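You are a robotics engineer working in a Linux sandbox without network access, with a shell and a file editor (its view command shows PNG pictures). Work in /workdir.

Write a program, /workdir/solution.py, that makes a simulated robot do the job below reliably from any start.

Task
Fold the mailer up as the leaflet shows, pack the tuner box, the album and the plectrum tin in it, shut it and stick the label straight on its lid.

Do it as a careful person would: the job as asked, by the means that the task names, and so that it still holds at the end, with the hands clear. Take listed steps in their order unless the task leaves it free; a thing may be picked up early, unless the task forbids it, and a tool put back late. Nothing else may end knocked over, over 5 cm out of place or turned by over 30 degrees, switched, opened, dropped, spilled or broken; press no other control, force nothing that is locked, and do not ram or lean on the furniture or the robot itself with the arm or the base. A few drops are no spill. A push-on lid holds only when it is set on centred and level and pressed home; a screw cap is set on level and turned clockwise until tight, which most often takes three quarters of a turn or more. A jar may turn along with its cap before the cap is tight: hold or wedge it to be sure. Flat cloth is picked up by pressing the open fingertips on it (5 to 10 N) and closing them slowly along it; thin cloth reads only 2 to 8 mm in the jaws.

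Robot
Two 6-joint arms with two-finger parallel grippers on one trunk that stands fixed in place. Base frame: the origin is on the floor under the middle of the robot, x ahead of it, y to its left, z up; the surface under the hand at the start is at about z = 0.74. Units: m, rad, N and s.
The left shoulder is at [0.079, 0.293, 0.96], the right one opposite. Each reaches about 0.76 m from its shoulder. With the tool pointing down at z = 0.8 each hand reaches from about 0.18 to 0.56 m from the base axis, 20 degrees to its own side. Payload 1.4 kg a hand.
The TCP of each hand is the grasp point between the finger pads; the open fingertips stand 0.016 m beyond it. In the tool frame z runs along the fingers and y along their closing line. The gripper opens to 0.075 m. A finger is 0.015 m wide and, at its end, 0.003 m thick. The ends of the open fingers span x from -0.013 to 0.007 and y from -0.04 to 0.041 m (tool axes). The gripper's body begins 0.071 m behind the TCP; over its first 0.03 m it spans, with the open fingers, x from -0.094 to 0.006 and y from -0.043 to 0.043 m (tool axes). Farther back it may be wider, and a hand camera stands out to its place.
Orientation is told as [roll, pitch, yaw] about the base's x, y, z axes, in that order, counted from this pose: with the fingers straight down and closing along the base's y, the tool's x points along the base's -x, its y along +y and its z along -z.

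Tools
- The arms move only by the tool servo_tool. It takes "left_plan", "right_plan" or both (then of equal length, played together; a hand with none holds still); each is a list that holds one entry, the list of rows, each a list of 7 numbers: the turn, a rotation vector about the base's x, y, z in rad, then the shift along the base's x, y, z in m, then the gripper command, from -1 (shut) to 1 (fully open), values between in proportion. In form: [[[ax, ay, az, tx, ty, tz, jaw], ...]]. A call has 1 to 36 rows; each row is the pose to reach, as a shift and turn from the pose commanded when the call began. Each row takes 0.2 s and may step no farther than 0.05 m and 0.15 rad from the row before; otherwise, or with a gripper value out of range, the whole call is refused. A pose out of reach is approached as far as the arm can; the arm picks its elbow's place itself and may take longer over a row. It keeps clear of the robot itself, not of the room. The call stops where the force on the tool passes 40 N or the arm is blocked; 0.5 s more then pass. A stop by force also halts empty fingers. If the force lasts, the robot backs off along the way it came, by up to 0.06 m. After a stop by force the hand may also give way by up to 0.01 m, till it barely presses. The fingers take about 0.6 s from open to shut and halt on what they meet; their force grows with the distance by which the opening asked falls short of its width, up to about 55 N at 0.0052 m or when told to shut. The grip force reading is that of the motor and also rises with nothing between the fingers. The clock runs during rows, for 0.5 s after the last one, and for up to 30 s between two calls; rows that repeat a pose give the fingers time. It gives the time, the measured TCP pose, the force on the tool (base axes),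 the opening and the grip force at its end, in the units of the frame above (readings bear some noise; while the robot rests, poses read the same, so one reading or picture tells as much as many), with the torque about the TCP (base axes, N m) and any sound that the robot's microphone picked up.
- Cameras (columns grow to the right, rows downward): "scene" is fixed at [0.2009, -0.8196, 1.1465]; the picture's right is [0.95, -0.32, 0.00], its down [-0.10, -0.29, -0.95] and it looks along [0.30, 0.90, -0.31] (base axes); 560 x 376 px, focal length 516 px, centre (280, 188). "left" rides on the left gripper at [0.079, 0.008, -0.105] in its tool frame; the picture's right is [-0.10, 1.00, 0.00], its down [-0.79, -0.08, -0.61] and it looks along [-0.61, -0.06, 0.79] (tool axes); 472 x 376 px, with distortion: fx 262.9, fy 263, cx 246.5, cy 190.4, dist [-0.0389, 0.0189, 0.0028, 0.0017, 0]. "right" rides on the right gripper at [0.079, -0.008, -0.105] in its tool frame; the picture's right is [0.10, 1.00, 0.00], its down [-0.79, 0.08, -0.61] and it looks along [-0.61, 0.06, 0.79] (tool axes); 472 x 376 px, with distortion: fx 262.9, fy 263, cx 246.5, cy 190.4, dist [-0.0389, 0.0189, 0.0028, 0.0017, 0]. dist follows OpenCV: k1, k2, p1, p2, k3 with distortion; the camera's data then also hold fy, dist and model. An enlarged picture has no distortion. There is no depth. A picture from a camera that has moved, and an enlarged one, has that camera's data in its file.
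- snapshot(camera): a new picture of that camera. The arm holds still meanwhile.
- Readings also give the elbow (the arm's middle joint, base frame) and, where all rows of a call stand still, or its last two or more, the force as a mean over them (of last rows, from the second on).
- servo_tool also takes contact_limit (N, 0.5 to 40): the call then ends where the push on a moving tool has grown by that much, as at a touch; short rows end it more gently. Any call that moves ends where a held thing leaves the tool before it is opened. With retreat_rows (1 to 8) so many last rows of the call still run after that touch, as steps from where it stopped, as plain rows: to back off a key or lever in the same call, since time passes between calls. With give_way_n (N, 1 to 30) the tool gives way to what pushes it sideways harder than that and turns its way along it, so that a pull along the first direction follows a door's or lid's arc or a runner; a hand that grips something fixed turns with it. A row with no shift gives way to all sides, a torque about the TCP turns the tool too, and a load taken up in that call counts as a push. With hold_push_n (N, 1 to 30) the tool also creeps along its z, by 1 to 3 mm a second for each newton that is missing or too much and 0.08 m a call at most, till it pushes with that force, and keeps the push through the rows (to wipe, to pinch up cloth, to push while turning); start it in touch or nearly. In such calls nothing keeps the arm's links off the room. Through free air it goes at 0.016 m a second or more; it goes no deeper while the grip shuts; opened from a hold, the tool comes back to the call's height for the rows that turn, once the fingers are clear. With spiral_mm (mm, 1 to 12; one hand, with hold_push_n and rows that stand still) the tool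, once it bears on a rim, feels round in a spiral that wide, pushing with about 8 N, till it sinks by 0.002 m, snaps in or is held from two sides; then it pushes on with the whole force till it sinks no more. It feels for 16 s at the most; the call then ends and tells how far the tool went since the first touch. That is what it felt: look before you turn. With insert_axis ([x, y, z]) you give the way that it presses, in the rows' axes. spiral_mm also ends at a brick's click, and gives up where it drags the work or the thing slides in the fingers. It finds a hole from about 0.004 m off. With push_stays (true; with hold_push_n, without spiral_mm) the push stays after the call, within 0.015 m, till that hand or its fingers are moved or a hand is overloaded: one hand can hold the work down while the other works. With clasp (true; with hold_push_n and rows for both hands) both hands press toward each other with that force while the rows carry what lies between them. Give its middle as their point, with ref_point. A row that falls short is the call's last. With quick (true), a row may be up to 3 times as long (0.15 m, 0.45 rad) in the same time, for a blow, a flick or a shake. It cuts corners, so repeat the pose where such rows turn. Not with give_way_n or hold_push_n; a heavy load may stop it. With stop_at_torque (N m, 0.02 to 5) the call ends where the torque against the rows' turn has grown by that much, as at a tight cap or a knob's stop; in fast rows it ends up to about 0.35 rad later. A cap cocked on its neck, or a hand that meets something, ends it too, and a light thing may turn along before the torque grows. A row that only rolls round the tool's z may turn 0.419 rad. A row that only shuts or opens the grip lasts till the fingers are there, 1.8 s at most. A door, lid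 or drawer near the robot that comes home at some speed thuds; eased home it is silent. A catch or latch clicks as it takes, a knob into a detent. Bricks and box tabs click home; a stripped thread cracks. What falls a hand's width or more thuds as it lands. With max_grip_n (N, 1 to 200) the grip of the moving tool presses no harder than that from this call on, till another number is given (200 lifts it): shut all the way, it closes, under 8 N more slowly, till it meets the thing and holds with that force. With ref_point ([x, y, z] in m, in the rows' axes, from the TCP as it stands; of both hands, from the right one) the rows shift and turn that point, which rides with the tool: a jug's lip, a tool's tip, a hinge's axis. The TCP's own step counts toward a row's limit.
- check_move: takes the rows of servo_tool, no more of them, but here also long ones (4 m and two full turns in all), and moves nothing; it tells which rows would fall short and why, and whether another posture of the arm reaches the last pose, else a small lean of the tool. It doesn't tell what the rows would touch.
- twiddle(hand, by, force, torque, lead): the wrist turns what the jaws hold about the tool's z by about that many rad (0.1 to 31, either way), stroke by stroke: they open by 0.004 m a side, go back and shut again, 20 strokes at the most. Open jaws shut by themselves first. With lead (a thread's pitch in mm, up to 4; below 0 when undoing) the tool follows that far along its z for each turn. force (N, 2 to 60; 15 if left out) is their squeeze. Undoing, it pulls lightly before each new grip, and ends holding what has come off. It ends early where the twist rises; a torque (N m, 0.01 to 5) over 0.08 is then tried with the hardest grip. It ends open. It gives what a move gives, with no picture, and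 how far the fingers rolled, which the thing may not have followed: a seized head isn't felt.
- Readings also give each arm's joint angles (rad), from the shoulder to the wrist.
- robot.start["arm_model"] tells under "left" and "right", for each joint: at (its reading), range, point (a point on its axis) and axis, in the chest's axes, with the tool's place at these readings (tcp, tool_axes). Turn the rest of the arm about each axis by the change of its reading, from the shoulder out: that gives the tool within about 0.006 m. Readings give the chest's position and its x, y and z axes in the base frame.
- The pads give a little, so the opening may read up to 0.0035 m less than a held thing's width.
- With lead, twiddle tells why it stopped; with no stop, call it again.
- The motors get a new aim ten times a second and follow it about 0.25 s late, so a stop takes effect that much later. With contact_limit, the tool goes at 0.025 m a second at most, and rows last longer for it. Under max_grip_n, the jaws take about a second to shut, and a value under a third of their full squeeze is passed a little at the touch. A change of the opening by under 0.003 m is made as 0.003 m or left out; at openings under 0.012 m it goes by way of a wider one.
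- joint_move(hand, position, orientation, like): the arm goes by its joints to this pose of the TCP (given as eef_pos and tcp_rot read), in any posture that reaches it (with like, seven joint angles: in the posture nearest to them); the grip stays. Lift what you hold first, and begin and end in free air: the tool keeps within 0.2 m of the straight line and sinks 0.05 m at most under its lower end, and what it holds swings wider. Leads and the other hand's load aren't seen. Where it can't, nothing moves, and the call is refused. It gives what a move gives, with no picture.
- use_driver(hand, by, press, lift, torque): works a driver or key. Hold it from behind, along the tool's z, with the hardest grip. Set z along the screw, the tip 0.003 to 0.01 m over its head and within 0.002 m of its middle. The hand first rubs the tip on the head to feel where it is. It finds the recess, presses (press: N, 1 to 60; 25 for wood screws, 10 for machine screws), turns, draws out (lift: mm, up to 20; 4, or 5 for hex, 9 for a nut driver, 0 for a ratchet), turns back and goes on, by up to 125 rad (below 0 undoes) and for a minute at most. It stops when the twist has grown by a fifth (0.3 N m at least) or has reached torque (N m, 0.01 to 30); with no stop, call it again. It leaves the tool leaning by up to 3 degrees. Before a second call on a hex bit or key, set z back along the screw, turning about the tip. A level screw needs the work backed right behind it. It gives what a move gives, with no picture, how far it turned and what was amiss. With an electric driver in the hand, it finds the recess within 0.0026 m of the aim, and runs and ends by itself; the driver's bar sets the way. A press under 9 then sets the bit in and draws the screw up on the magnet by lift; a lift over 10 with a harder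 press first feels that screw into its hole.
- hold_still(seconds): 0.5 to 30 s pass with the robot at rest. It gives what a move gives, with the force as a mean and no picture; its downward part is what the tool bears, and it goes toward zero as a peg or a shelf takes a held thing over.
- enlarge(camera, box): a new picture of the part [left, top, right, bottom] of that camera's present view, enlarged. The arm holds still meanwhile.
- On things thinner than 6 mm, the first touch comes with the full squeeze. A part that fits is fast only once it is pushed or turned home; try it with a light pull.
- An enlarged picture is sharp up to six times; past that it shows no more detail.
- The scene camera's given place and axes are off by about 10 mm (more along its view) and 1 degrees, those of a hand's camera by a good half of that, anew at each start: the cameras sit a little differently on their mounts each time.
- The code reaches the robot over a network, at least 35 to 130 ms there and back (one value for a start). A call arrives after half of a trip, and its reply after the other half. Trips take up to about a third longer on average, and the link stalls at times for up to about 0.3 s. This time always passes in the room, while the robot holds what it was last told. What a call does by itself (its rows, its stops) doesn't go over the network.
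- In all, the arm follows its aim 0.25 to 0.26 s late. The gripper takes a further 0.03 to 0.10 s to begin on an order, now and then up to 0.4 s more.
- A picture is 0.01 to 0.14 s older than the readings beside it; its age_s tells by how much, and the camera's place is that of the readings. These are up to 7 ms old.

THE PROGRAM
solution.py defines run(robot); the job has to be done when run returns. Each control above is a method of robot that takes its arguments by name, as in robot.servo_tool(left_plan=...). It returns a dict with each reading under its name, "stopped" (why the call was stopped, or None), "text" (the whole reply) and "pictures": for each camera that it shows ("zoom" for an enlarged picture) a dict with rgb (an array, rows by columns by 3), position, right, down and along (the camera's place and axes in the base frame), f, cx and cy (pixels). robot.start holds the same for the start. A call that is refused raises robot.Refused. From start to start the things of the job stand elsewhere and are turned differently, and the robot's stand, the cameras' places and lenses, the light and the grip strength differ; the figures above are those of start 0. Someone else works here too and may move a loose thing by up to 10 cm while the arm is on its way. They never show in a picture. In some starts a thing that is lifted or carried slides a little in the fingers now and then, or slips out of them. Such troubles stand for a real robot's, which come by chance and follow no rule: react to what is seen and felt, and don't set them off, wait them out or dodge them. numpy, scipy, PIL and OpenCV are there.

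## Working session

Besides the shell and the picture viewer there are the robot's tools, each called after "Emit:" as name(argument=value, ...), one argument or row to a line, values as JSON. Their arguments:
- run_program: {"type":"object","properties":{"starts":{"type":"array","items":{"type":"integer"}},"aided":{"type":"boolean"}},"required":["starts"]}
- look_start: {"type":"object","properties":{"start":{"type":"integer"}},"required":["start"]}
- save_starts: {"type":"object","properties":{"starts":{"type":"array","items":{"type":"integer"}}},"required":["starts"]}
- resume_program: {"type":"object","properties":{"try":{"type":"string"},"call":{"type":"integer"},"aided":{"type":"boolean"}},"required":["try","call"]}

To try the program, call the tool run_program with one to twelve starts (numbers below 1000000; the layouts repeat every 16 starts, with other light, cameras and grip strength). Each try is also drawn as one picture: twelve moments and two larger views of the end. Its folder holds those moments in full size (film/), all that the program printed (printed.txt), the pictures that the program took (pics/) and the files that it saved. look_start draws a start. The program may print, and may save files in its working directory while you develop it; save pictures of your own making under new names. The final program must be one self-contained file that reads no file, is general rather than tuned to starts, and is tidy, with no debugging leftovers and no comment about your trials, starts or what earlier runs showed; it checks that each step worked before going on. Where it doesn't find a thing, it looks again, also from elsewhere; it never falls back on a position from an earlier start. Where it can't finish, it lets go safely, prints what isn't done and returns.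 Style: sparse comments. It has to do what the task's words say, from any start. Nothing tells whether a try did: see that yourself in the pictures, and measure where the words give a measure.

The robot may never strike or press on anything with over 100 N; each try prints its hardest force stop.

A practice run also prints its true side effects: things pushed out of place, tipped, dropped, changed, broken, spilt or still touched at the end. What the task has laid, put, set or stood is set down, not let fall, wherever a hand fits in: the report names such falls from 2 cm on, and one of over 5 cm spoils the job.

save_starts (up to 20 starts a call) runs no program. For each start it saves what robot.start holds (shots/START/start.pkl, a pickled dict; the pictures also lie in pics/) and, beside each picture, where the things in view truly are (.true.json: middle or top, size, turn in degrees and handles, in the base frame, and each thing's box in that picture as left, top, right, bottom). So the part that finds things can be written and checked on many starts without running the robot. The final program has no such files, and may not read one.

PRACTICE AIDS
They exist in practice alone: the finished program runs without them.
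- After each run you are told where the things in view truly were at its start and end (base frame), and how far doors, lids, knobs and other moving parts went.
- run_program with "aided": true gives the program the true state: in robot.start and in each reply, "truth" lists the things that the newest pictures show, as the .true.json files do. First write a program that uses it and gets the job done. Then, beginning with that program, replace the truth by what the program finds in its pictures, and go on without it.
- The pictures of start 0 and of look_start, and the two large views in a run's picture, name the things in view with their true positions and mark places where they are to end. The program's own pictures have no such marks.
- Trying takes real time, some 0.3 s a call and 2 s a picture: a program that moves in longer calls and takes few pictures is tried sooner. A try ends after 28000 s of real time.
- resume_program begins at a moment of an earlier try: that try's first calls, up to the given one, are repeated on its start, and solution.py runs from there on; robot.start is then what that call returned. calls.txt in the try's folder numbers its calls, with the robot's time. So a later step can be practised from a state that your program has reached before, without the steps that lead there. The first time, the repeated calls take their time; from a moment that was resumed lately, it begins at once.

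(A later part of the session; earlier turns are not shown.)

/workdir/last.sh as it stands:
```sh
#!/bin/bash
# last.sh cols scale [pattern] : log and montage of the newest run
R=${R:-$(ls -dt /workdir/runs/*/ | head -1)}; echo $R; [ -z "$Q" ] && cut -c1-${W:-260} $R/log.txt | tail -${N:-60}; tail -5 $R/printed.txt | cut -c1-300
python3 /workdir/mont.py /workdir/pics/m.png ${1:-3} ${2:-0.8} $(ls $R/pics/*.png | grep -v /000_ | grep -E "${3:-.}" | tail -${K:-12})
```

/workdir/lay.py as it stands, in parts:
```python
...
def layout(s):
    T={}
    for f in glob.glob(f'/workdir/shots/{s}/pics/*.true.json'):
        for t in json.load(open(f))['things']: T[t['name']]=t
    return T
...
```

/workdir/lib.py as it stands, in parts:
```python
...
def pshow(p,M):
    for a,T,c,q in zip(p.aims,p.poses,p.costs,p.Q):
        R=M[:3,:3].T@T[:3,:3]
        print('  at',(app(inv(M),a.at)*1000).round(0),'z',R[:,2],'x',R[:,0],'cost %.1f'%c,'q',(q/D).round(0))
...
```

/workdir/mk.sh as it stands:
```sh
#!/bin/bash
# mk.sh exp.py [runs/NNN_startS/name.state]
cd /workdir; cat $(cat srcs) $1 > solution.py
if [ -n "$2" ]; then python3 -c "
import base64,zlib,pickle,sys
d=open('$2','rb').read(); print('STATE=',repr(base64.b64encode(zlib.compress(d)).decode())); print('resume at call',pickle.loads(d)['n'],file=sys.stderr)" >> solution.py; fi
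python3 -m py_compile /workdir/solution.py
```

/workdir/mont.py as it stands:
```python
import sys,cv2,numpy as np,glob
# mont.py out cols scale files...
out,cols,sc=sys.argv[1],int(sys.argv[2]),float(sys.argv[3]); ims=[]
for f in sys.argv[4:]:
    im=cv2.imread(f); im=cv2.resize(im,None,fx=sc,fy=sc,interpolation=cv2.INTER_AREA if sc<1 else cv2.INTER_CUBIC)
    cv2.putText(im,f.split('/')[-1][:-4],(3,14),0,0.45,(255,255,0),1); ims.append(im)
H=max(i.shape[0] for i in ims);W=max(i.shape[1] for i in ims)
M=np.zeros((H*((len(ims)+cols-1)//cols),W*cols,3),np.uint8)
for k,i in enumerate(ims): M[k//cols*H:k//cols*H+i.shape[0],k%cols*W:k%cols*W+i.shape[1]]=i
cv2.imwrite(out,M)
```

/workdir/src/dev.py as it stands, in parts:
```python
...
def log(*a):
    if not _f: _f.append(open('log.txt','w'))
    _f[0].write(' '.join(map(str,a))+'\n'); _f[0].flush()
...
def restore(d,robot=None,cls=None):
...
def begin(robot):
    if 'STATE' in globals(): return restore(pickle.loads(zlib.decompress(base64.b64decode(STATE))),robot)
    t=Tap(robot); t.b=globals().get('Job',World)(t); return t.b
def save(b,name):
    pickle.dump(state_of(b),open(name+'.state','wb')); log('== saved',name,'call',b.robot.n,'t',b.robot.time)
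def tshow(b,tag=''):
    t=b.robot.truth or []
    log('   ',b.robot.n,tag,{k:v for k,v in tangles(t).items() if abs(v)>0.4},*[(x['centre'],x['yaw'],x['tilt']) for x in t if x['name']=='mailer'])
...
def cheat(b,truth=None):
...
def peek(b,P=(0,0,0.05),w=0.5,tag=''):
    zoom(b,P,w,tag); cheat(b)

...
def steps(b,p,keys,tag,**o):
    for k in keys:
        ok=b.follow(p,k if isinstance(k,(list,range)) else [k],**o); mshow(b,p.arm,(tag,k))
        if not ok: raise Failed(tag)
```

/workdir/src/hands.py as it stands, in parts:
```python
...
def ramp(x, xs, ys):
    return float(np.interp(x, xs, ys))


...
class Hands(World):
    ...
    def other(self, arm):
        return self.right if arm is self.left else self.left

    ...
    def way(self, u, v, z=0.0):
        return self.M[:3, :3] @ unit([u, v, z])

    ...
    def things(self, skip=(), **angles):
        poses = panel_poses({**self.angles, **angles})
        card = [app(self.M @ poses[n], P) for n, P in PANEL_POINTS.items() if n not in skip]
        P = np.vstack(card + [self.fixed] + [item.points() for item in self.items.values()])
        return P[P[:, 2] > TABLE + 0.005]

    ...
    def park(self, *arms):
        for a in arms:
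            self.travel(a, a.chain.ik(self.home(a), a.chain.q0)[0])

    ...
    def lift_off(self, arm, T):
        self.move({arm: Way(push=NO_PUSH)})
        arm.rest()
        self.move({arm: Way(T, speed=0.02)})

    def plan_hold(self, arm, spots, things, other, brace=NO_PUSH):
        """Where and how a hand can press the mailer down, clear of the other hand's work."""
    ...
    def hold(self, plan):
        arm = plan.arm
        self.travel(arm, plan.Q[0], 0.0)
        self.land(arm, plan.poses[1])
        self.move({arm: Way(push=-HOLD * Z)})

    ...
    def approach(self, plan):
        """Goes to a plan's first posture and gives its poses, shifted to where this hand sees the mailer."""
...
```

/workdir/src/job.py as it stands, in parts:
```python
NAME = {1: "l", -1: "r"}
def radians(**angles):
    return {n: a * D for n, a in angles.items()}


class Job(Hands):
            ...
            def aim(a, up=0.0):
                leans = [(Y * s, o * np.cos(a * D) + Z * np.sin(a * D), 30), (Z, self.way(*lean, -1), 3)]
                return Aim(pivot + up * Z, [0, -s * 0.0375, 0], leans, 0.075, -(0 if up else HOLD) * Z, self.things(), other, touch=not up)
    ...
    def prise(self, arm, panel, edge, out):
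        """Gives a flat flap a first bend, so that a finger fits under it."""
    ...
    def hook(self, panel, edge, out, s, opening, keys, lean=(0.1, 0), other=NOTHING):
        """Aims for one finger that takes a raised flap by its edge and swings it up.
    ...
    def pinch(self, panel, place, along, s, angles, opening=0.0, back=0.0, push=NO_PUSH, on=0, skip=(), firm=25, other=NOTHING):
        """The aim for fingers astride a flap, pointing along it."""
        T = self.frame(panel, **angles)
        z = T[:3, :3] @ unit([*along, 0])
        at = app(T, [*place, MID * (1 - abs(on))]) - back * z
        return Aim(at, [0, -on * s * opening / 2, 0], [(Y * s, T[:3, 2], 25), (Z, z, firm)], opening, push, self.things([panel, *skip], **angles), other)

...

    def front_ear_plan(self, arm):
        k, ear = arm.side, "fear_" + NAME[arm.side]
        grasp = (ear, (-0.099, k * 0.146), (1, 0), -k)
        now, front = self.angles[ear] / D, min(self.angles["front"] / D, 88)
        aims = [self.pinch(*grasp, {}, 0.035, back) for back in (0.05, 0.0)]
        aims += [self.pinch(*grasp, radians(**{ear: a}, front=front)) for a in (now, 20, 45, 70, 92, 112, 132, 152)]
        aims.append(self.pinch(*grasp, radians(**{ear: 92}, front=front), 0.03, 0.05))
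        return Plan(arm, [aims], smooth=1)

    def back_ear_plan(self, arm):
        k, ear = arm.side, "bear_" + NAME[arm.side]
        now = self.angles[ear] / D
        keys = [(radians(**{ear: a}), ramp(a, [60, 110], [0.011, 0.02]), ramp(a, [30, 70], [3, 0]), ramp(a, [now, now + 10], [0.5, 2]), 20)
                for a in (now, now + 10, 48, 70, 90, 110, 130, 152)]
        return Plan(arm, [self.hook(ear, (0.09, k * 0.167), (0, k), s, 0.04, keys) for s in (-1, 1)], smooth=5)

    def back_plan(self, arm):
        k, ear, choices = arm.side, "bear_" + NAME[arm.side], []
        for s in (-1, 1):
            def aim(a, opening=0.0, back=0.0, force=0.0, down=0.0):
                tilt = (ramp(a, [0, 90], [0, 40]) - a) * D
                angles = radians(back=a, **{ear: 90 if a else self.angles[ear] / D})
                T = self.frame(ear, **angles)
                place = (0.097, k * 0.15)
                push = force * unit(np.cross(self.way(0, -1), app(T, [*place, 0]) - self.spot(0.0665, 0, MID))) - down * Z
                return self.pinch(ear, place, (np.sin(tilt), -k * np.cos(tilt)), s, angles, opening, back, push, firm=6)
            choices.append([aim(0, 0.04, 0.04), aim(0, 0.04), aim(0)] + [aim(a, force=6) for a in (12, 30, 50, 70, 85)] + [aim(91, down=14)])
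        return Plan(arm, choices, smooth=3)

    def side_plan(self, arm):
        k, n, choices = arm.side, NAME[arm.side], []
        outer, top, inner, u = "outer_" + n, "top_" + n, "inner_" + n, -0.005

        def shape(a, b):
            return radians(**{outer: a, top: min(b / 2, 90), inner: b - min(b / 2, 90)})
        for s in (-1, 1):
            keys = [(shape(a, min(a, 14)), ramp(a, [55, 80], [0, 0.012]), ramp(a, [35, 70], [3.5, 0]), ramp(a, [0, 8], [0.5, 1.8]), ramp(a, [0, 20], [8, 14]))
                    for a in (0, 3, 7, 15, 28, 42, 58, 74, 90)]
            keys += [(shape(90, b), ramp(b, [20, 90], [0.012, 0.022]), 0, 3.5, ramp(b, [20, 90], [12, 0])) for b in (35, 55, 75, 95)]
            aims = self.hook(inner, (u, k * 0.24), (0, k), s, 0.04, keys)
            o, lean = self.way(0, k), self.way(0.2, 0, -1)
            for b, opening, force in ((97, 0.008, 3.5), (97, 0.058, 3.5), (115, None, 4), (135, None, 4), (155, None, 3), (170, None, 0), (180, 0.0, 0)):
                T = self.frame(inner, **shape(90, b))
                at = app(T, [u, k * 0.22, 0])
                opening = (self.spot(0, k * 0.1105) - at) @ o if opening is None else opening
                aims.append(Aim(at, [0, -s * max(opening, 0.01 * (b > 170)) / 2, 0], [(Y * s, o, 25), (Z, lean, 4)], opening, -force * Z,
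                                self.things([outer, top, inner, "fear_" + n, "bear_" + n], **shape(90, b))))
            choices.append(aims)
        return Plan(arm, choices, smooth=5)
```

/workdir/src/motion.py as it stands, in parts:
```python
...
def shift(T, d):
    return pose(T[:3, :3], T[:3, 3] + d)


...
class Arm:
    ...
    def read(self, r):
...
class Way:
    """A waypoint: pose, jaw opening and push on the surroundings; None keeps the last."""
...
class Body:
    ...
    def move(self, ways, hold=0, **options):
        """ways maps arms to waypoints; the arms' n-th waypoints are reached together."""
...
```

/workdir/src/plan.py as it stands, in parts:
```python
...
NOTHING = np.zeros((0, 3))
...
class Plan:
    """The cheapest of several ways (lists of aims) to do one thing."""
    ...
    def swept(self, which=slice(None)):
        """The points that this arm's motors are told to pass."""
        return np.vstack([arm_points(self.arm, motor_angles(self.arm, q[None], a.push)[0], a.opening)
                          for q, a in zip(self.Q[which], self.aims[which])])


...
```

View /workdir/pics/m.png

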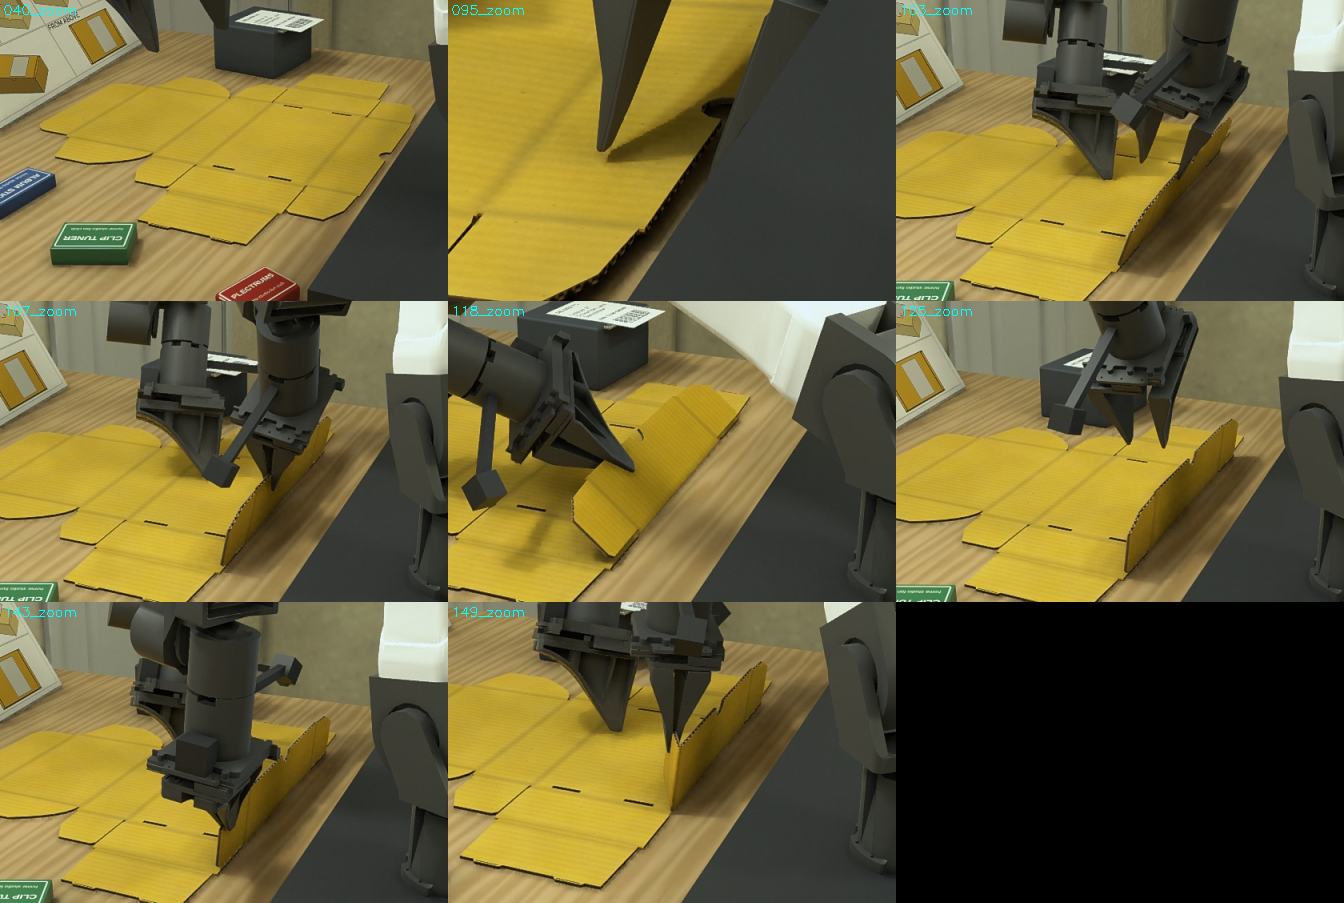

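```bash
cd /workdir
python3 - <<'E'
s=open('src/job.py').read()
a=s.index('    def front_ear_plan'); b=s.index('    def back_ear_plan')
s=s[:a]+'''    def front_ear_plan(self, arm, first=NOTHING, last=NOTHING):
        k, ear = arm.side, "fear_" + NAME[arm.side]
        grasp = (ear, (-0.099, k * 0.146), (1, 0), -k)
        now, front = self.angles[ear] / D, min(self.angles["front"] / D, 88)
        aims = [self.pinch(*grasp, {}, 0.035, back) for back in (0.05, 0.0)]
        aims += [self.pinch(*grasp, radians(**{ear: a}, front=front), other=first) for a in (now, 20, 45, 70, 92, 112, 132, 152)]
        aims.append(self.pinch(*grasp, radians(**{ear: 92}, front=front), 0.02, 0.05))
        return Plan(arm, [aims], smooth=1)

'''+s[b:]
open('src/job.py','w').write(s)
E
cat > exp/e24.py <<'E'
def run(robot):
    b=begin(robot); L,R=b.left,b.right
    P={a:b.front_ear_plan(a) for a in (L,R)}
    for a in (L,R):
        b.approach(P[a]); steps(b,P[a],[1],'down')
    for a in (L,R): steps(b,P[a],[2],'grasp')
    b.move({L:Way()},hold=2)
    for a in (L,R):
        steps(b,P[a],[range(3,10)],'roll'); b.robot.hold_still(seconds=3); tshow(b)
        steps(b,P[a],[[8,7,6]],'back')
    b.move({a:Way(opening=0.02) for a in (L,R)},hold=2)
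    b.move({a:Way(P[a].poses[10]) for a in (L,R)}); peek(b); save(b,'fears')
    for a in (L,R):
        b.park(b.other(a))
        b.prise(a,'bear_'+NAME[a.side],(0.09,a.side*0.167),(0,a.side)); cheat(b)
        b.prise(a,'inner_'+NAME[a.side],(0.0,a.side*0.24),(0,a.side)); cheat(b); tshow(b)
    b.park(R); peek(b); save(b,'prised')
    for a in (L,R):
        k=a.side; p=b.back_ear_plan(a); o=b.other(a)
        h=b.plan_hold(o,[(0.04,-k*0.05),(0.04,-k*0.08),(0.09,-k*0.06)],b.things(),p.swept(),b.way(0,k)*2); log(np.round(p.costs),h.cost,h.choice)
        b.approach(p); b.hold(h)
        steps(b,p,[1,2,3,[4,5],[6,7],8,9],'ear',speed=0.006); peek(b,(0.05,k*0.05,0.03),0.4)
        b.robot.hold_still(seconds=2); tshow(b)
        steps(b,p,[[8,7,6,5]],'off',loaded=False); b.move({a:Way(shift(a.goal,0.04*Z))}); b.lift_off(o,h.poses[0]); b.park(o,a); peek(b); save(b,'bear%d'%k)
E
./mk.sh exp/e24.py runs/034_start3/front.state
```

```text
resume at call 100
```

Emit:
resume_program(
  try="034_start3",
  call=100,
  aided=true,
)

```text
start 3: the program ran to its end; ended at 447 s after 149 calls; force stops 0; side effects: none; picture: runs/035_start3/film.png
truly, at the start (base frame, m): mailer middle [0.364, -0.008, 0.741], turned -90.0 degrees; tuner box middle [0.432, 0.293, 0.749], turned 22.0 degrees; mailer inside top [0.368, -0.008, 0.743], turned -90.0 degrees; album middle [0.573, 0.24, 0.748], turned 86.0 degrees; plectrum tin middle [0.256, 0.31, 0.748], turned -111.0 degrees; label middle [0.484, -0.266, 0.815], turned -97.0 degrees; mailer front wall middle [0.266, -0.007, 0.741], turned to 0.0 degrees (shut 90.0, open 0.0); mailer right front ear middle [0.266, -0.142, 0.741], turned to -0.0 degrees (shut 90.0, open 0.0); mailer left inner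 wall middle [0.365, 0.201, 0.741], turned to 0.0 degrees (shut 90.0, open 0.0); mailer right outer wall middle [0.362, -0.148, 0.741], turned to 0.0 degrees (shut 90.0, open 0.0); mailer left wall top middle [0.365, 0.167, 0.741], turned to 0.0 degrees (shut 90.0, open 0.0); mailer right wall top middle [0.362, -0.183, 0.741], turned to 0.0 degrees (shut 90.0, open 0.0); mailer left outer wall middle [0.365, 0.132, 0.741], turned to 0.0 degrees (shut 90.0, open 0.0); mailer left front ear middle [0.268, 0.128, 0.741], turned to -0.0 degrees (shut 90.0, open 0.0); mailer right inner wall middle [0.362, -0.217, 0.741], turned to 0.0 degrees (shut 90.0, open 0.0); mailer back wall middle [0.462, -0.009, 0.741], turned to -0.0 degrees (shut 90.0, open 0.0)
truly, at the end (base frame, m): mailer middle [0.35, 0.061, 0.742], turned -91.0 degrees; tuner box middle [0.433, 0.301, 0.749], turned 16.0 degrees; mailer inside top [0.354, 0.061, 0.743], turned -91.0 degrees; album middle [0.572, 0.25, 0.748], turned 89.0 degrees; plectrum tin middle [0.256, 0.31, 0.748], turned -111.0 degrees; label middle [0.484, -0.266, 0.815], turned -97.0 degrees; mailer left inner wall middle [0.354, 0.268, 0.759], turned to 18.4 degrees (shut 90.0, open 0.0); mailer left front ear middle [0.311, 0.169, 0.775], turned to 86.7 degrees (shut 90.0, open 0.0); mailer left wall top middle [0.353, 0.236, 0.746], turned to 1.3 degrees (shut 90.0, open 0.0); mailer left outer wall middle [0.352, 0.201, 0.744], turned to 3.9 degrees (shut 90.0, open 0.0); mailer right inner wall middle [0.345, -0.147, 0.751], turned to 16.9 degrees (shut 90.0, open 0.0); label feeder middle [0.51, -0.269, 0.777], turned -97.0 degrees; mailer left back ear middle [0.448, 0.163, 0.771], turned to 92.7 degrees (shut 90.0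, open 0.0); mailer right wall top middle [0.346, -0.114, 0.742], turned to 0.6 degrees (shut 90.0, open 0.0); mailer front wall middle [0.279, 0.063, 0.773], turned to 82.7 degrees (shut 90.0, open 0.0); mailer right outer wall middle [0.347, -0.079, 0.742], turned to 0.0 degrees (shut 90.0, open 0.0)
truly, parts that move: mailer front wall turns from 90 (shut) to 0 (open) degrees: 0 at the start, 0 to 142.5 on the way, 82.7 at the end; mailer right front ear turns from 90 (shut) to 0 (open) degrees: -0 at the start, -13.3 to 154.5 on the way, 87.7 at the end; mailer left inner wall turns from 90 (shut) to 0 (open) degrees: 0 at the start, -0.2 to 43.8 on the way, 18.4 at the end; mailer right outer wall turns from 90 (shut) to 0 (open) degrees: 0 at the start, -0.3 to 0.7 on the way, 0 at the end; mailer left wall top turns from 90 (shut) to 0 (open) degrees: 0 at the start, -0.1 to 4.6 on the way, 1.3 at the end; mailer right wall top turns from 90 (shut) to 0 (open) degrees: 0 at the start, 0 to 4.2 on the way, 0.6 at the end; mailer left outer wall turns from 90 (shut) to 0 (open) degrees: 0 at the start, -0.2 to 3.9 on the way, 3.9 at the end; mailer left front ear turns from 90 (shut) to 0 (open) degrees: -0 at the start, -13.3 to 152.9 on the way, 86.7 at the end
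```

```bash
cd /workdir; N=90 W=230 K=6 ./last.sh 3 0.8 zoom | grep -v -E "travel|' down|[0-9] down"
```

```text
/workdir/runs/035_start3/
   sight left 0.75 [-2.3 -1.5  4.9]
106 ('down', 1) l goal [-72.4 144.6  38.7] at [-76.8 146.9  35. ] rot [0.5 1.2 0.2] F [-0.6  1.3  0.5] w 0.0346 {'fear_l': -0.9, 'front': 84.7, 'fear_r': -1.0}
   sight right 0.65 [-2.4 -0.7  1.6]
110 ('down', 1) r goal [ -72.4 -147.    35.4] at [ -76.8 -147.5   31.9] rot [-0.3  1.3 -0.9] F [-0.1  0.7  1.7] w 0.0349 {'fear_r': -1.0, 'fear_l': -0.9, 'front': 84.7}
111 ('grasp', 2) l goal [-72.4 144.6  38.7] at [-72.2 145.2  34.8] rot [0.3 0.1 0.9] F [0. 2. 5.] w 0.0022 {'fear_r': -1.0, 'fear_l': 2.2, 'outer_l': 0.5, 'front': 85.4}
112 ('grasp', 2) r goal [ -72.4 -147.    35.4] at [ -75.1 -146.9   31.2] rot [-0.   0.8 -1. ] F [-1.2 -1.9  2.7] w 0.0022 {'fear_r': 7.1, 'front': 85.5}
114 ('roll', range(3, 10)) l goal [-52.6  67.2  40.5] at [-56.6  64.4  36.7] rot [-0.4  0.6  1.6] F [ 1.2 -3.9 -0.3] w 0.0022 {'fear_r': 4.2, 'fear_l': 151.7, 'front': 84.8, 'outer_r': 0.5, 'bear_r': 0.6}
    115  {'fear_r': 4.4, 'fear_l': 152.9, 'front': 84.8, 'outer_r': 0.5, 'bear_r': 0.6} ([0.345, -0.006, 0.742], -91.0, 0)
116 ('back', [8, 7, 6]) l goal [-31.  102.   42.5] at [-32.8 100.9  39.1] rot [-0.2  0.3 -0.8] F [ 2.6 -0.5 -0.7] w 0.0022 {'fear_r': 4.1, 'fear_l': 94.0, 'outer_r': 0.5, 'front': 84.5}
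117 ('roll', range(3, 10)) r goal [-52.7 -69.5  37.2] at [-57.4 -72.3  34.3] rot [-1.1  0.7 -1.3] F [0.3 2.6 2.5] w 0.0022 {'fear_r': 153.7, 'fear_l': 88.3, 'front': 83.5, 'outer_l': 0.7, 'outer_r': 0.5, 'bear_l': 0.9}
    118  {'fear_r': 154.5, 'fear_l': 88.6, 'front': 83.7, 'outer_l': 0.7, 'outer_r': 0.7, 'bear_l': 0.9} ([0.347, -0.01, 0.743], -93.0, 1)
119 ('back', [8, 7, 6]) r goal [ -31.1 -104.3   39.2] at [ -36.4 -106.5   37.4] rot [-0.2  1.1  0.8] F [ 2.4 -0.2  0.5] w 0.0022 {'fear_r': 96.1, 'fear_l': 88.0, 'outer_r': 0.7, 'outer_l': 0.7, 'front': 82.8, 'bear_r': 0.6}
    122  {'fear_r': 88.4, 'fear_l': 87.3, 'outer_r': 0.5, 'outer_l': 0.5, 'front': 82.8, 'bear_r': 0.6} ([0.346, -0.011, 0.742], -94.0, 0)
== saved fears call 122 t 216.9
   sight left 0.72 [-0.2  0.3 -1.1]
134 shut l goal [ 90.6 135.3  -3.6] at [ 92.9 131.   -2.5] rot [-0.7 -0.9 -0.4] F [-0.8  2.1 19.7] w 0.068 {'bear_l': 0.8, 'wing_l': 0.7, 'fear_l': 87.2, 'front': 82.8}
135 roll l goal [ 93.2 121.8  21.7] at [ 93.  118.8  23.1] rot [ 0.1  0.3 -0.5] F [-1.9  2.9 21.5] w 0.059 {'bear_l': 52.1, 'wing_l': 0.7, 'fear_l': 87.1, 'front': 82.8}
   sight left 0.47 [-5.3  0.4  2.3]
148 shut l goal [ -2.7 206.1  -0.4] at [  2.  205.9  -2.4] rot [ 0.2 -1.6 -0.2] F [-2.3  1.7 18.8] w 0.0677 {'top_l': 0.6, 'fear_l': 87.0, 'bear_l': 22.3, 'wing_l': 0.7, 'front': 82.8}
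149 roll l goal [  1.8 197.   21.4] at [  2.5 194.9  20. ] rot [ 0.  -0.1 -0.4] F [-2.   3.  19.3] w 0.0616 {'inner_l': 43.8, 'top_l': 4.6, 'fear_l': 87.0, 'bear_l': 22.3, 'front': 82.8, 'wing_l': 0.7}
    151  {'inner_l': 17.2, 'top_l': 0.6, 'fear_l': 87.0, 'bear_l': 22.3, 'front': 82.8, 'wing_l': 0.7} ([0.346, -0.012, 0.742], -94.0, 0)
   sight right 0.8 [ 2.8 -2.1  0.1]
163 shut r goal [  90.8 -135.1    4.7] at [  91.6 -127.8    6.5] rot [1.7 0.1 0.3] F [-0.2 -2.3 18.8] w 0.0677 {'bear_r': 0.5, 'wing_r': 0.7, 'fear_r': 87.9, 'front': 82.8}
164 roll r goal [  92.1 -119.    28.9] at [  93.9 -104.3   18.7] rot [ 2.9 -1.   0.2] F [ 0.9 -2.4 16.8] w 0.031 {'bear_r': 3.4, 'wing_r': 0.7, 'fear_r': 87.9, 'front': 82.8}
   sight right 0.71 [2.4 0.1 0.9]
177 shut r goal [  89.5 -135.     4.4] at [  90.6 -127.2    6.4] rot [ 1.8 -0.   0. ] F [ 0.6 -2.7 21.1] w 0.0652 {'bear_r': 3.3, 'wing_r': 0.6, 'fear_r': 87.9, 'front': 82.8}
178 roll r goal [  91.1 -118.8   28. ] at [  93.6 -117.4   28.3] rot [ 0.1 -0.7 -0.1] F [-0.5 -3.  21.1] w 0.058 {'bear_r': 47.0, 'wing_r': 0.6, 'fear_r': 87.8, 'front': 82.8}
   sight right 0.52 [-2.5 -0.8 -1.3]
190 shut r goal [  -4.8 -208.9    1.6] at [  -2.4 -203.8    2.3] rot [ 1.1 -0.1 -0.7] F [-0.4 -1.  18.1] w 0.067 {'top_r': 0.8, 'fear_r': 87.8, 'bear_r': 16.2, 'front': 82.8, 'wing_r': 0.6, 'inner_l': 17.2}
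191 roll r goal [  -2.4 -195.2   24.9] at [  -1.2 -195.    25. ] rot [-0.2 -0.2  0.1] F [-1.6 -4.3 20.9] w 0.0616 {'inner_r': 42.8, 'top_r': 4.2, 'fear_r': 87.8, 'bear_r': 16.2, 'front': 82.8, 'wing_r': 0.6, 'inner_l': 17.2}
    193  {'inner_r': 16.9, 'top_r': 0.7, 'fear_r': 87.8, 'bear_r': 16.2, 'front': 82.8, 'wing_r': 0.6, 'inner_l': 17.2} ([0.346, -0.009, 0.742], -93.0, 0)
    195  {'inner_r': 16.9, 'inner_l': 17.2, 'top_r': 0.7, 'top_l': 0.5, 'fear_r': 87.8, 'fear_l': 86.8, 'bear_r': 16.2} ([0.346, -0.009, 0.742], -93.0, 0)
== saved prised call 195 t 350.4
[2. 2. 2. 2. 2. 2. 2. 2. 2. 2.] 1.9537604254476444 2
   sight left 0.77 [-0.1  0.6 -1.4]
207 ('ear', 1) l goal [ 90.8 150.   18.5] at [ 96.2 148.9  21.3] rot [ 0.  -1.2 -0.2] F [-1.   0.2  0.6] w 0.0396 {'bear_l': 22.3, 'bear_r': 16.2, 'top_l': 0.5, 'inner_l': 17.2, 'wing_l': 0.6, 'wing_r': 0.6}
208 ('ear', 2) l goal [ 90.8 141.   18.5] at [ 95.3 140.8  20.2] rot [-0.1 -0.9  0.3] F [-3.   3.3  1.9] w 0.04 {'bear_l': 23.4, 'bear_r': 16.2, 'top_l': 0.5, 'wing_l': 0.6, 'inner_l': 17.2, 'wing_r': 0.6}
209 ('ear', 3) l goal [ 90.9 136.3  28.2] at [ 94.3 132.4  27.8] rot [-0.3 -0.3  0.5] F [ 0.2  0.9 -1.3] w 0.0396 {'bear_l': 36.7, 'bear_r': 16.2, 'top_l': 0.5, 'wing_l': 0.6, 'inner_l': 17.2, 'wing_r': 0.6}
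210 ('ear', [4, 5]) l goal [ 91.4 105.3  51.6] at [ 93.1 100.1  49.9] rot [-1.1  0.   0.2] F [ 1.   0.6 -2.4] w 0.0396 {'bear_l': 73.6, 'bear_r': 16.2, 'wing_r': 0.6, 'wing_l': 0.6, 'top_l': 0.5, 'fear_r': 87.8}
211 ('ear', [6, 7]) l goal [90.  73.4 45.7] at [92.4 67.9 47.4] rot [-1.2 -0.5 -0. ] F [-3.   2.8  1.5] w 0.0396 {'bear_l': 111.3, 'bear_r': 16.2, 'wing_r': 0.6, 'fear_r': 87.8, 'wing_l': 0.6, 'fear_l': 86.8}
212 ('ear', 8) l goal [89.9 60.5 38.9] at [91.9 57.  38.3] rot [-0.7 -0.3  0.1] F [-3.3  1.8  1.3] w 0.0396 {'bear_l': 128.3, 'bear_r': 16.2, 'wing_r': 0.6, 'fear_r': 87.8, 'wing_l': 0.6, 'top_r': 0.7}
213 ('ear', 9) l goal [89.9 50.  26.8] at [91.3 47.9 25.7] rot [-0.1 -0.6  0.3] F [-3.8  1.6  0.7] w 0.0396 {'bear_l': 148.1, 'bear_r': 16.2, 'wing_r': 0.6, 'fear_r': 87.8, 'wing_l': 0.6, 'top_r': 0.7}
    214  {'bear_l': 148.2, 'bear_r': 16.2, 'wing_r': 0.6, 'fear_r': 87.8, 'wing_l': 0.6, 'top_r': 0.7} ([0.346, -0.009, 0.742], -93.0, 0)
    215  {'bear_l': 148.7, 'bear_r': 16.2, 'wing_r': 0.6, 'fear_r': 87.8, 'wing_l': 0.6, 'top_r': 0.7} ([0.346, -0.009, 0.742], -93.0, 0)
216 ('off', [8, 7, 6, 5]) l goal [ 91.4 105.3  51.6] at [ 88.7 105.   46.6] rot [ 0.2  0.7 -0.2] F [ 3.6 -0.6 -0.7] w 0.0396 {'bear_l': 83.5, 'bear_r': 16.2, 'wing_r': 0.6, 'top_l': 0.5, 'wing_l': 0.6, 'fear_l': 86.8}
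    222  {'inner_r': 16.9, 'inner_l': 17.2, 'top_r': 0.7, 'top_l': 0.5, 'fear_r': 87.8, 'fear_l': 86.8, 'bear_r': 16.3} ([0.346, -0.009, 0.742], -93.0, 0)
== saved bear1 call 222 t 397.6
[ 7. 27. 16.  7.  3.  2.  2.  2.  2.  2.] 2.1049954722851036 2
   sight right 0.89 [ 0.5 -2.3 -0.7]
234 ('ear', 1) r goal [  97.6 -154.1   12.7] at [  96.2 -154.4   10.7] rot [-0.2  0.5 -0. ] F [-0.7 -0.1  2. ] w 0.04 {'inner_r': 16.9, 'bear_l': 156.4, 'top_r': 0.7, 'bear_r': 16.3, 'front': 82.7, 'wing_r': 0.6}
235 ('ear', 2) r goal [  97.4 -145.2   13.1] at [ 100.2 -130.9   15.9] rot [ 2.8 -0.6  1.2] F [-0.9 -0.7  0.1] w 0.04 {'bear_r': 16.3, 'bear_l': 156.4, 'inner_r': 16.9, 'top_r': 0.7, 'wing_r': 0.6, 'front': 82.7}
236 ('ear', 3) r goal [  96.5 -141.5   23.7] at [ 107.9 -119.4   37.8] rot [ 4.3 -2.8  1.5] F [-0.4  0.7 -1.3] w 0.04 {'bear_r': 16.3, 'bear_l': 156.4, 'inner_r': 16.9, 'top_r': 0.7, 'wing_r': 0.6, 'front': 82.7}
237 ('ear', [4, 5]) r goal [  95.2 -107.2   53.3] at [ 97.5 -94.8  58.7] rot [ 2.7 -0.9  0.7] F [-1.7 -1.1  0.4] w 0.04 {'bear_r': 16.3, 'bear_l': 156.4, 'inner_r': 16.9, 'top_r': 0.7, 'wing_r': 0.6, 'fear_r': 87.7, 'front': 82.7}
238 ('ear', [6, 7]) r goal [ 90.9 -75.2  46.7] at [ 88.7 -67.   46.9] rot [1.8 0.1 0.3] F [-2.7 -1.7 -0.1] w 0.04 {'bear_r': 16.3, 'bear_l': 156.3, 'top_r': 0.7, 'inner_r': 16.9, 'fear_r': 87.7, 'wing_r': 0.6, 'front': 82.7}
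239 ('ear', 8) r goal [ 90.9 -62.2  39.8] at [ 86.1 -56.6  36.8] rot [1.3 0.8 0.1] F [-2.2 -1.6 -0.5] w 0.04 {'bear_r': 16.3, 'bear_l': 156.3, 'top_r': 0.7, 'inner_r': 16.9, 'fear_r': 87.7, 'wing_r': 0.6, 'front': 82.7}
240 ('ear', 9) r goal [ 90.8 -51.7  27.7] at [ 84.6 -47.2  22. ] rot [0.8 1.3 0.1] F [-1.7 -1.   1.5] w 0.04 {'bear_r': 16.3, 'bear_l': 156.3, 'top_r': 0.7, 'inner_r': 16.9, 'fear_r': 87.7, 'wing_r': 0.6, 'front': 82.7}
    241  {'bear_r': 16.3, 'bear_l': 156.3, 'top_r': 0.7, 'inner_r': 16.9, 'fear_r': 87.7, 'wing_r': 0.6, 'front': 82.7} ([0.35, 0.061, 0.741], -91.0, 0)
    242  {'bear_r': 16.3, 'bear_l': 156.3, 'top_r': 0.7, 'inner_r': 16.9, 'fear_r': 87.7, 'wing_r': 0.6, 'front': 82.7} ([0.35, 0.061, 0.741], -91.0, 0)
243 ('off', [8, 7, 6, 5]) r goal [  88.6 -180.5   53.3] at [  84.9 -181.7   49.6] rot [-0.4  0.6  0.2] F [ 2.4  0.8 -0.9] w 0.04 {'bear_r': 16.3, 'bear_l': 156.2, 'inner_r': 16.9, 'top_r': 0.6, 'fear_r': 87.7, 'wing_r': 0.6, 'fron
    249  {'inner_l': 18.4, 'fear_l': 86.7, 'top_l': 1.3, 'outer_l': 3.9, 'inner_r': 16.9, 'bear_l': 92.7, 'top_r': 0.6, 'front': 82.7} ([0.35, 0.061, 0.742], -91.0, 0)
== saved bear-1 call 249 t 446.7
```

```bash
cd /workdir
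python3 - <<'E'
s=open('src/job.py').read()
a=s.index('            keys = [(shape(a, min(a, 14))'); b=s.index('            aims = self.hook(inner')
s=s[:a]+'''            keys = [(shape(a, now + min(a, 14)), 0.011, ramp(a, [20, 50], [2.5, 0]), ramp(a, [0, 8], [0.5, 1.6]), ramp(a, [0, 40], [22, 14]))
                    for a in (0, 7, 18, 32, 46, 60, 75, 90)]
            keys += [(shape(90, b), ramp(b, [30, 90], [0.012, 0.022]), 0, 3.5, ramp(b, [30, 90], [12, 0])) for b in (48, 65, 80, 95)]
'''+s[b:]
s=s.replace('''        outer, top, inner, u = "outer_" + n, "top_" + n, "inner_" + n, -0.005

        def shape(a, b):
            return radians(**{outer: a, top: min(b / 2, 90), inner: b - min(b / 2, 90)})''','''        outer, top, inner, u = "outer_" + n, "top_" + n, "inner_" + n, -0.01
        now = (self.angles[top] + self.angles[inner]) / D

        def shape(a, b):
            bent = min((b - now) * 0.55, 90)
            return radians(**{outer: a, top: bent, inner: b - bent})''')
s=s.replace('def side_plan(self, arm):','def side_plan(self, arm, other):')
s=s.replace('aims = self.hook(inner, (u, k * 0.24), (0, k), s, 0.04, keys)','aims = self.hook(inner, (u, k * 0.24), (0, k), s, 0.04, keys, other=other)')
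s=s.replace('''"bear_" + n], **shape(90, b))))''','''"bear_" + n], **shape(90, b)), other))''')
s=s.replace('''            def aim(a, opening=0.0, back=0.0, force=0.0, down=0.0):''','''            def aim(a, opening=0.0012, back=0.0, force=0.0, down=0.0):''')
s=s.replace("place = (0.097, k * 0.15)","place = (0.097, k * 0.152)")
s=s.replace("[aim(91, down=14)]","[aim(91, force=5), aim(91, 0.0, down=14)]")
open('src/job.py','w').write(s)
E
cat > t.py <<'E'
from lay import *
b=restore(pickle.load(open('runs/035_start3/bear1.state','rb'))); b.angles['bear_l']=84*D; L,R=b.left,b.right
p=b.back_ear_plan(R); print(np.round(p.costs))
b.angles['bear_r']=86*D
q=b.back_plan(R); pshow(q,b.M)
th=np.vstack([b.things(back=a*D) for a in (0,45,70,90)])
for sp in [(0.0,0.04),(0,0.07),(-0.03,0.06),(0.03,0.05)]:
    h=b.plan_hold(L,[sp],th,np.vstack([p.swept(),q.swept()]),b.way(1,0)*3); print(sp); pshow(h,b.M)
b.angles['back']=91*D
s=b.side_plan(L,q.swept(slice(-1,None))); pshow(s,b.M)
E
python3 t.py
```

```text
[ 7. 27. 16.  7.  3.  2.  2.  2.  2.  2.]
  at [  97. -111.   88.] z [ 0.02  0.07 -1.  ] x [-1.    0.   -0.02] cost 0.0 q [22. 39. 83. 55. 87. 26.]
  at [  97. -108.   48.] z [ 0.01  0.07 -1.  ] x [-1.    0.   -0.01] cost 0.0 q [22. 44. 85. 49. 87. 26.]
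  at [  97. -108.   48.] z [ 0.04  0.07 -1.  ] x [-1.    0.   -0.04] cost 0.1 q [22. 42. 88. 46. 88. 26.]
  at [  87. -105.   54.] z [ 0.14  0.   -0.99] x [-0.99  0.   -0.14] cost 0.1 q [26. 37. 94. 42. 94. 29.]
  at [  69. -105.   57.] z [ 0.24 -0.   -0.97] x [-0.97  0.   -0.24] cost 0.0 q [ 29.  30. 106.  33.  97.  32.]
  at [  50. -105.   55.] z [ 0.34 -0.   -0.94] x [-0.94 -0.   -0.34] cost 0.1 q [ 32.  23. 117.  23. 102.  34.]
  at [  33. -105.   46.] z [ 0.4  -0.   -0.92] x [-0.92 -0.   -0.4 ] cost 0.6 q [ 35.  20. 125.  16. 105.  37.]
  at [  22. -105.   36.] z [ 0.41 -0.07 -0.91] x [-0.91 -0.02 -0.41] cost 65.8 q [ 39.  22. 125.  18. 109.  40.]
  at [  19. -105.   31.] z [ 0.45 -0.07 -0.89] x [-0.89 -0.02 -0.45] cost 101.3 q [ 40.  22. 128.  13. 112.  40.]
  at [  19. -105.   31.] z [ 0.41 -0.1  -0.91] x [-0.91 -0.02 -0.41] cost 137.1 q [ 40.  23. 125.  18. 111.  41.]
(0.0, 0.04)
  at [-3. 49. 51.] z [ 0.1  -0.42 -0.9 ] x [ 0.15  0.9  -0.4 ] cost 0.0 q [ 42.  21. 123.  15.  74. -57.]
  at [ 0. 40.  3.] z [ 0.06 -0.39 -0.92] x [ 0.16  0.91 -0.38] cost 0.0 q [ 42.  31. 121.  10.  74. -57.]
(0, 0.07)
  at [-3. 79. 51.] z [ 0.07 -0.31 -0.95] x [-0.08  0.94 -0.32] cost 0.1 q [ 39.  23. 118.  25.  77. -48.]
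  at [ 0. 70.  3.] z [ 0.03 -0.29 -0.95] x [-0.06  0.95 -0.3 ] cost 0.2 q [ 40.  33. 117.  19.  77. -49.]
(-0.03, 0.06)
  at [-33.  69.  51.] z [ 0.05 -0.39 -0.92] x [ 0.01  0.92 -0.39] cost 0.1 q [ 41.  18. 127.  19.  74. -50.]
  at [-30.  60.   3.] z [ 0.01 -0.36 -0.93] x [ 0.03  0.93 -0.36] cost 0.1 q [ 42.  29. 124.  13.  74. -51.]
(0.03, 0.05)
  at [27. 59. 51.] z [ 0.29 -0.34 -0.89] x [-0.    0.94 -0.35] cost 0.2 q [ 42.  22. 124.   8.  85. -47.]
  at [30. 50.  3.] z [ 0.25 -0.32 -0.91] x [ 0.    0.94 -0.33] cost 0.1 q [ 43.  32. 121.   3.  85. -47.]
  at [-10. 247.  54.] z [ 0.13 -0.36 -0.92] x [-0.99 -0.05 -0.12] cost 2.2 q [  3.  19. 127.  26.  69.   3.]
  at [-10. 247.  19.] z [ 0.09 -0.36 -0.93] x [-1.   -0.04 -0.09] cost 2.2 q [  4.  27. 127.  21.  69.   2.]
  at [-10. 238.  19.] z [ 0.09 -0.36 -0.93] x [-1.   -0.03 -0.08] cost 2.2 q [  5.  27. 127.  20.  69.   4.]
  at [-10. 231.  42.] z [ 0.11 -0.33 -0.94] x [-0.99 -0.04 -0.1 ] cost 2.0 q [  7.  22. 127.  23.  71.   6.]
  at [-10. 215.  70.] z [ 0.14 -0.29 -0.95] x [-0.99 -0.05 -0.14] cost 1.5 q [ 12.  16. 127.  27.  75.  11.]
  at [-10. 196.  94.] z [ 0.2  -0.24 -0.95] x [-0.98 -0.05 -0.19] cost 1.2 q [ 17.  11. 126.  29.  79.  17.]
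  at [-10. 168. 102.] z [ 0.23 -0.21 -0.95] x [-0.97 -0.06 -0.23] cost 1.1 q [ 23.   8. 125.  30.  83.  23.]
  at [-10. 142. 114.] z [ 0.29 -0.22 -0.93] x [-0.95 -0.12 -0.27] cost 1.7 q [ 28.   5. 125.  28.  85.  30.]
  at [-10. 112. 119.] z [ 0.39 -0.18 -0.9 ] x [-0.92 -0.01 -0.39] cost 2.8 q [ 37.   4. 126.  25.  94.  31.]
  at [-10.  82. 116.] z [ 0.41 -0.18 -0.9 ] x [-0.91 -0.04 -0.41] cost 2.6 q [ 42.   8. 123.  24.  96.  37.]
  at [-10.  72. 104.] z [ 0.42 -0.12 -0.9 ] x [-0.91 -0.05 -0.42] cost 2.2 q [ 45.  12. 121.  24. 101.  40.]
  at [-10.  66.  91.] z [ 0.41 -0.07 -0.91] x [-0.91 -0.04 -0.41] cost 1.9 q [ 47.  16. 118.  25. 103.  42.]
  at [-10.  63.  79.] z [ 0.38 -0.02 -0.92] x [-0.92 -0.01 -0.38] cost 3.4 q [ 48.  21. 115.  28. 105.  42.]
  at [-10.  63.  68.] z [ 0.36 -0.05 -0.93] x [-0.93 -0.02 -0.36] cost 9.8 q [ 46.  21. 116.  25. 102.  41.]
  at [-10.  61.  66.] z [ 0.36  0.   -0.93] x [-0.93 -0.01 -0.36] cost 8.5 q [ 45.  21. 118.  26. 104.  40.]
  at [-10.  61.  66.] z [ 0.36  0.   -0.93] x [-0.93 -0.   -0.36] cost 6.4 q [ 42.  17. 123.  23. 103.  36.]
  at [-10.  64.  52.] z [ 0.35  0.   -0.94] x [-0.94  0.01 -0.35] cost 8.6 q [ 42.  20. 122.  21. 103.  36.]
  at [-10.  71.  39.] z [ 0.35 -0.01 -0.94] x [-0.94 -0.02 -0.35] cost 9.1 q [ 41.  21. 125.  17. 102.  36.]
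  at [-10.  82.  29.] z [ 0.36  0.01 -0.93] x [-0.93  0.   -0.36] cost 4.3 q [ 41.  22. 126.  15. 103.  35.]
  at [-10.  92.  24.] z [ 0.4   0.01 -0.92] x [-0.92  0.   -0.4 ] cost 1.2 q [ 41.  22. 129.  11. 104.  35.]
  at [-10. 100.  23.] z [ 0.4   0.01 -0.91] x [-0.91 -0.   -0.4 ] cost 1.4 q [ 41.  22. 130.   9. 104.  35.]
```

```bash
cd /workdir; cat > t.py <<'E'
from lay import *
for s in range(16):
    T=layout(s); m=T['mailer']
    print(s,np.round(m['centre'][:2],2),m['yaw']+90,[(n,np.round(t['centre'],2).tolist(),t.get('size'),t.get('yaw')) for n,t in T.items() if not n.startswith('mailer') and n not in('album','tuner box','plectrum tin','label')])
E
python3 t.py | cut -c1-200; python3 lay.py
```

```text
0 [ 0.39 -0.07] -9.0 []
1 [ 0.34 -0.12] 17.0 []
2 [0.38 0.01] 8.0 [('label feeder', [0.57, -0.26, 0.78], [0.12, 0.118, 0.075], -94.0)]
3 [ 0.36 -0.01] 0.0 []
4 [0.42 0.  ] 5.0 []
5 [ 0.32 -0.09] -1.0 []
6 [ 0.33 -0.12] -3.0 []
7 [ 0.36 -0.15] -17.0 []
8 [ 0.33 -0.02] 15.0 []
9 [0.43 0.03] -17.0 []
10 [0.33 0.06] -8.0 []
11 [0.45 0.02] -34.0 []
12 [ 0.35 -0.07] -2.0 []
13 [ 0.34 -0.13] 27.0 []
14 [0.42 0.03] -7.0 []
15 [ 0.32 -0.09] -20.0 []
```

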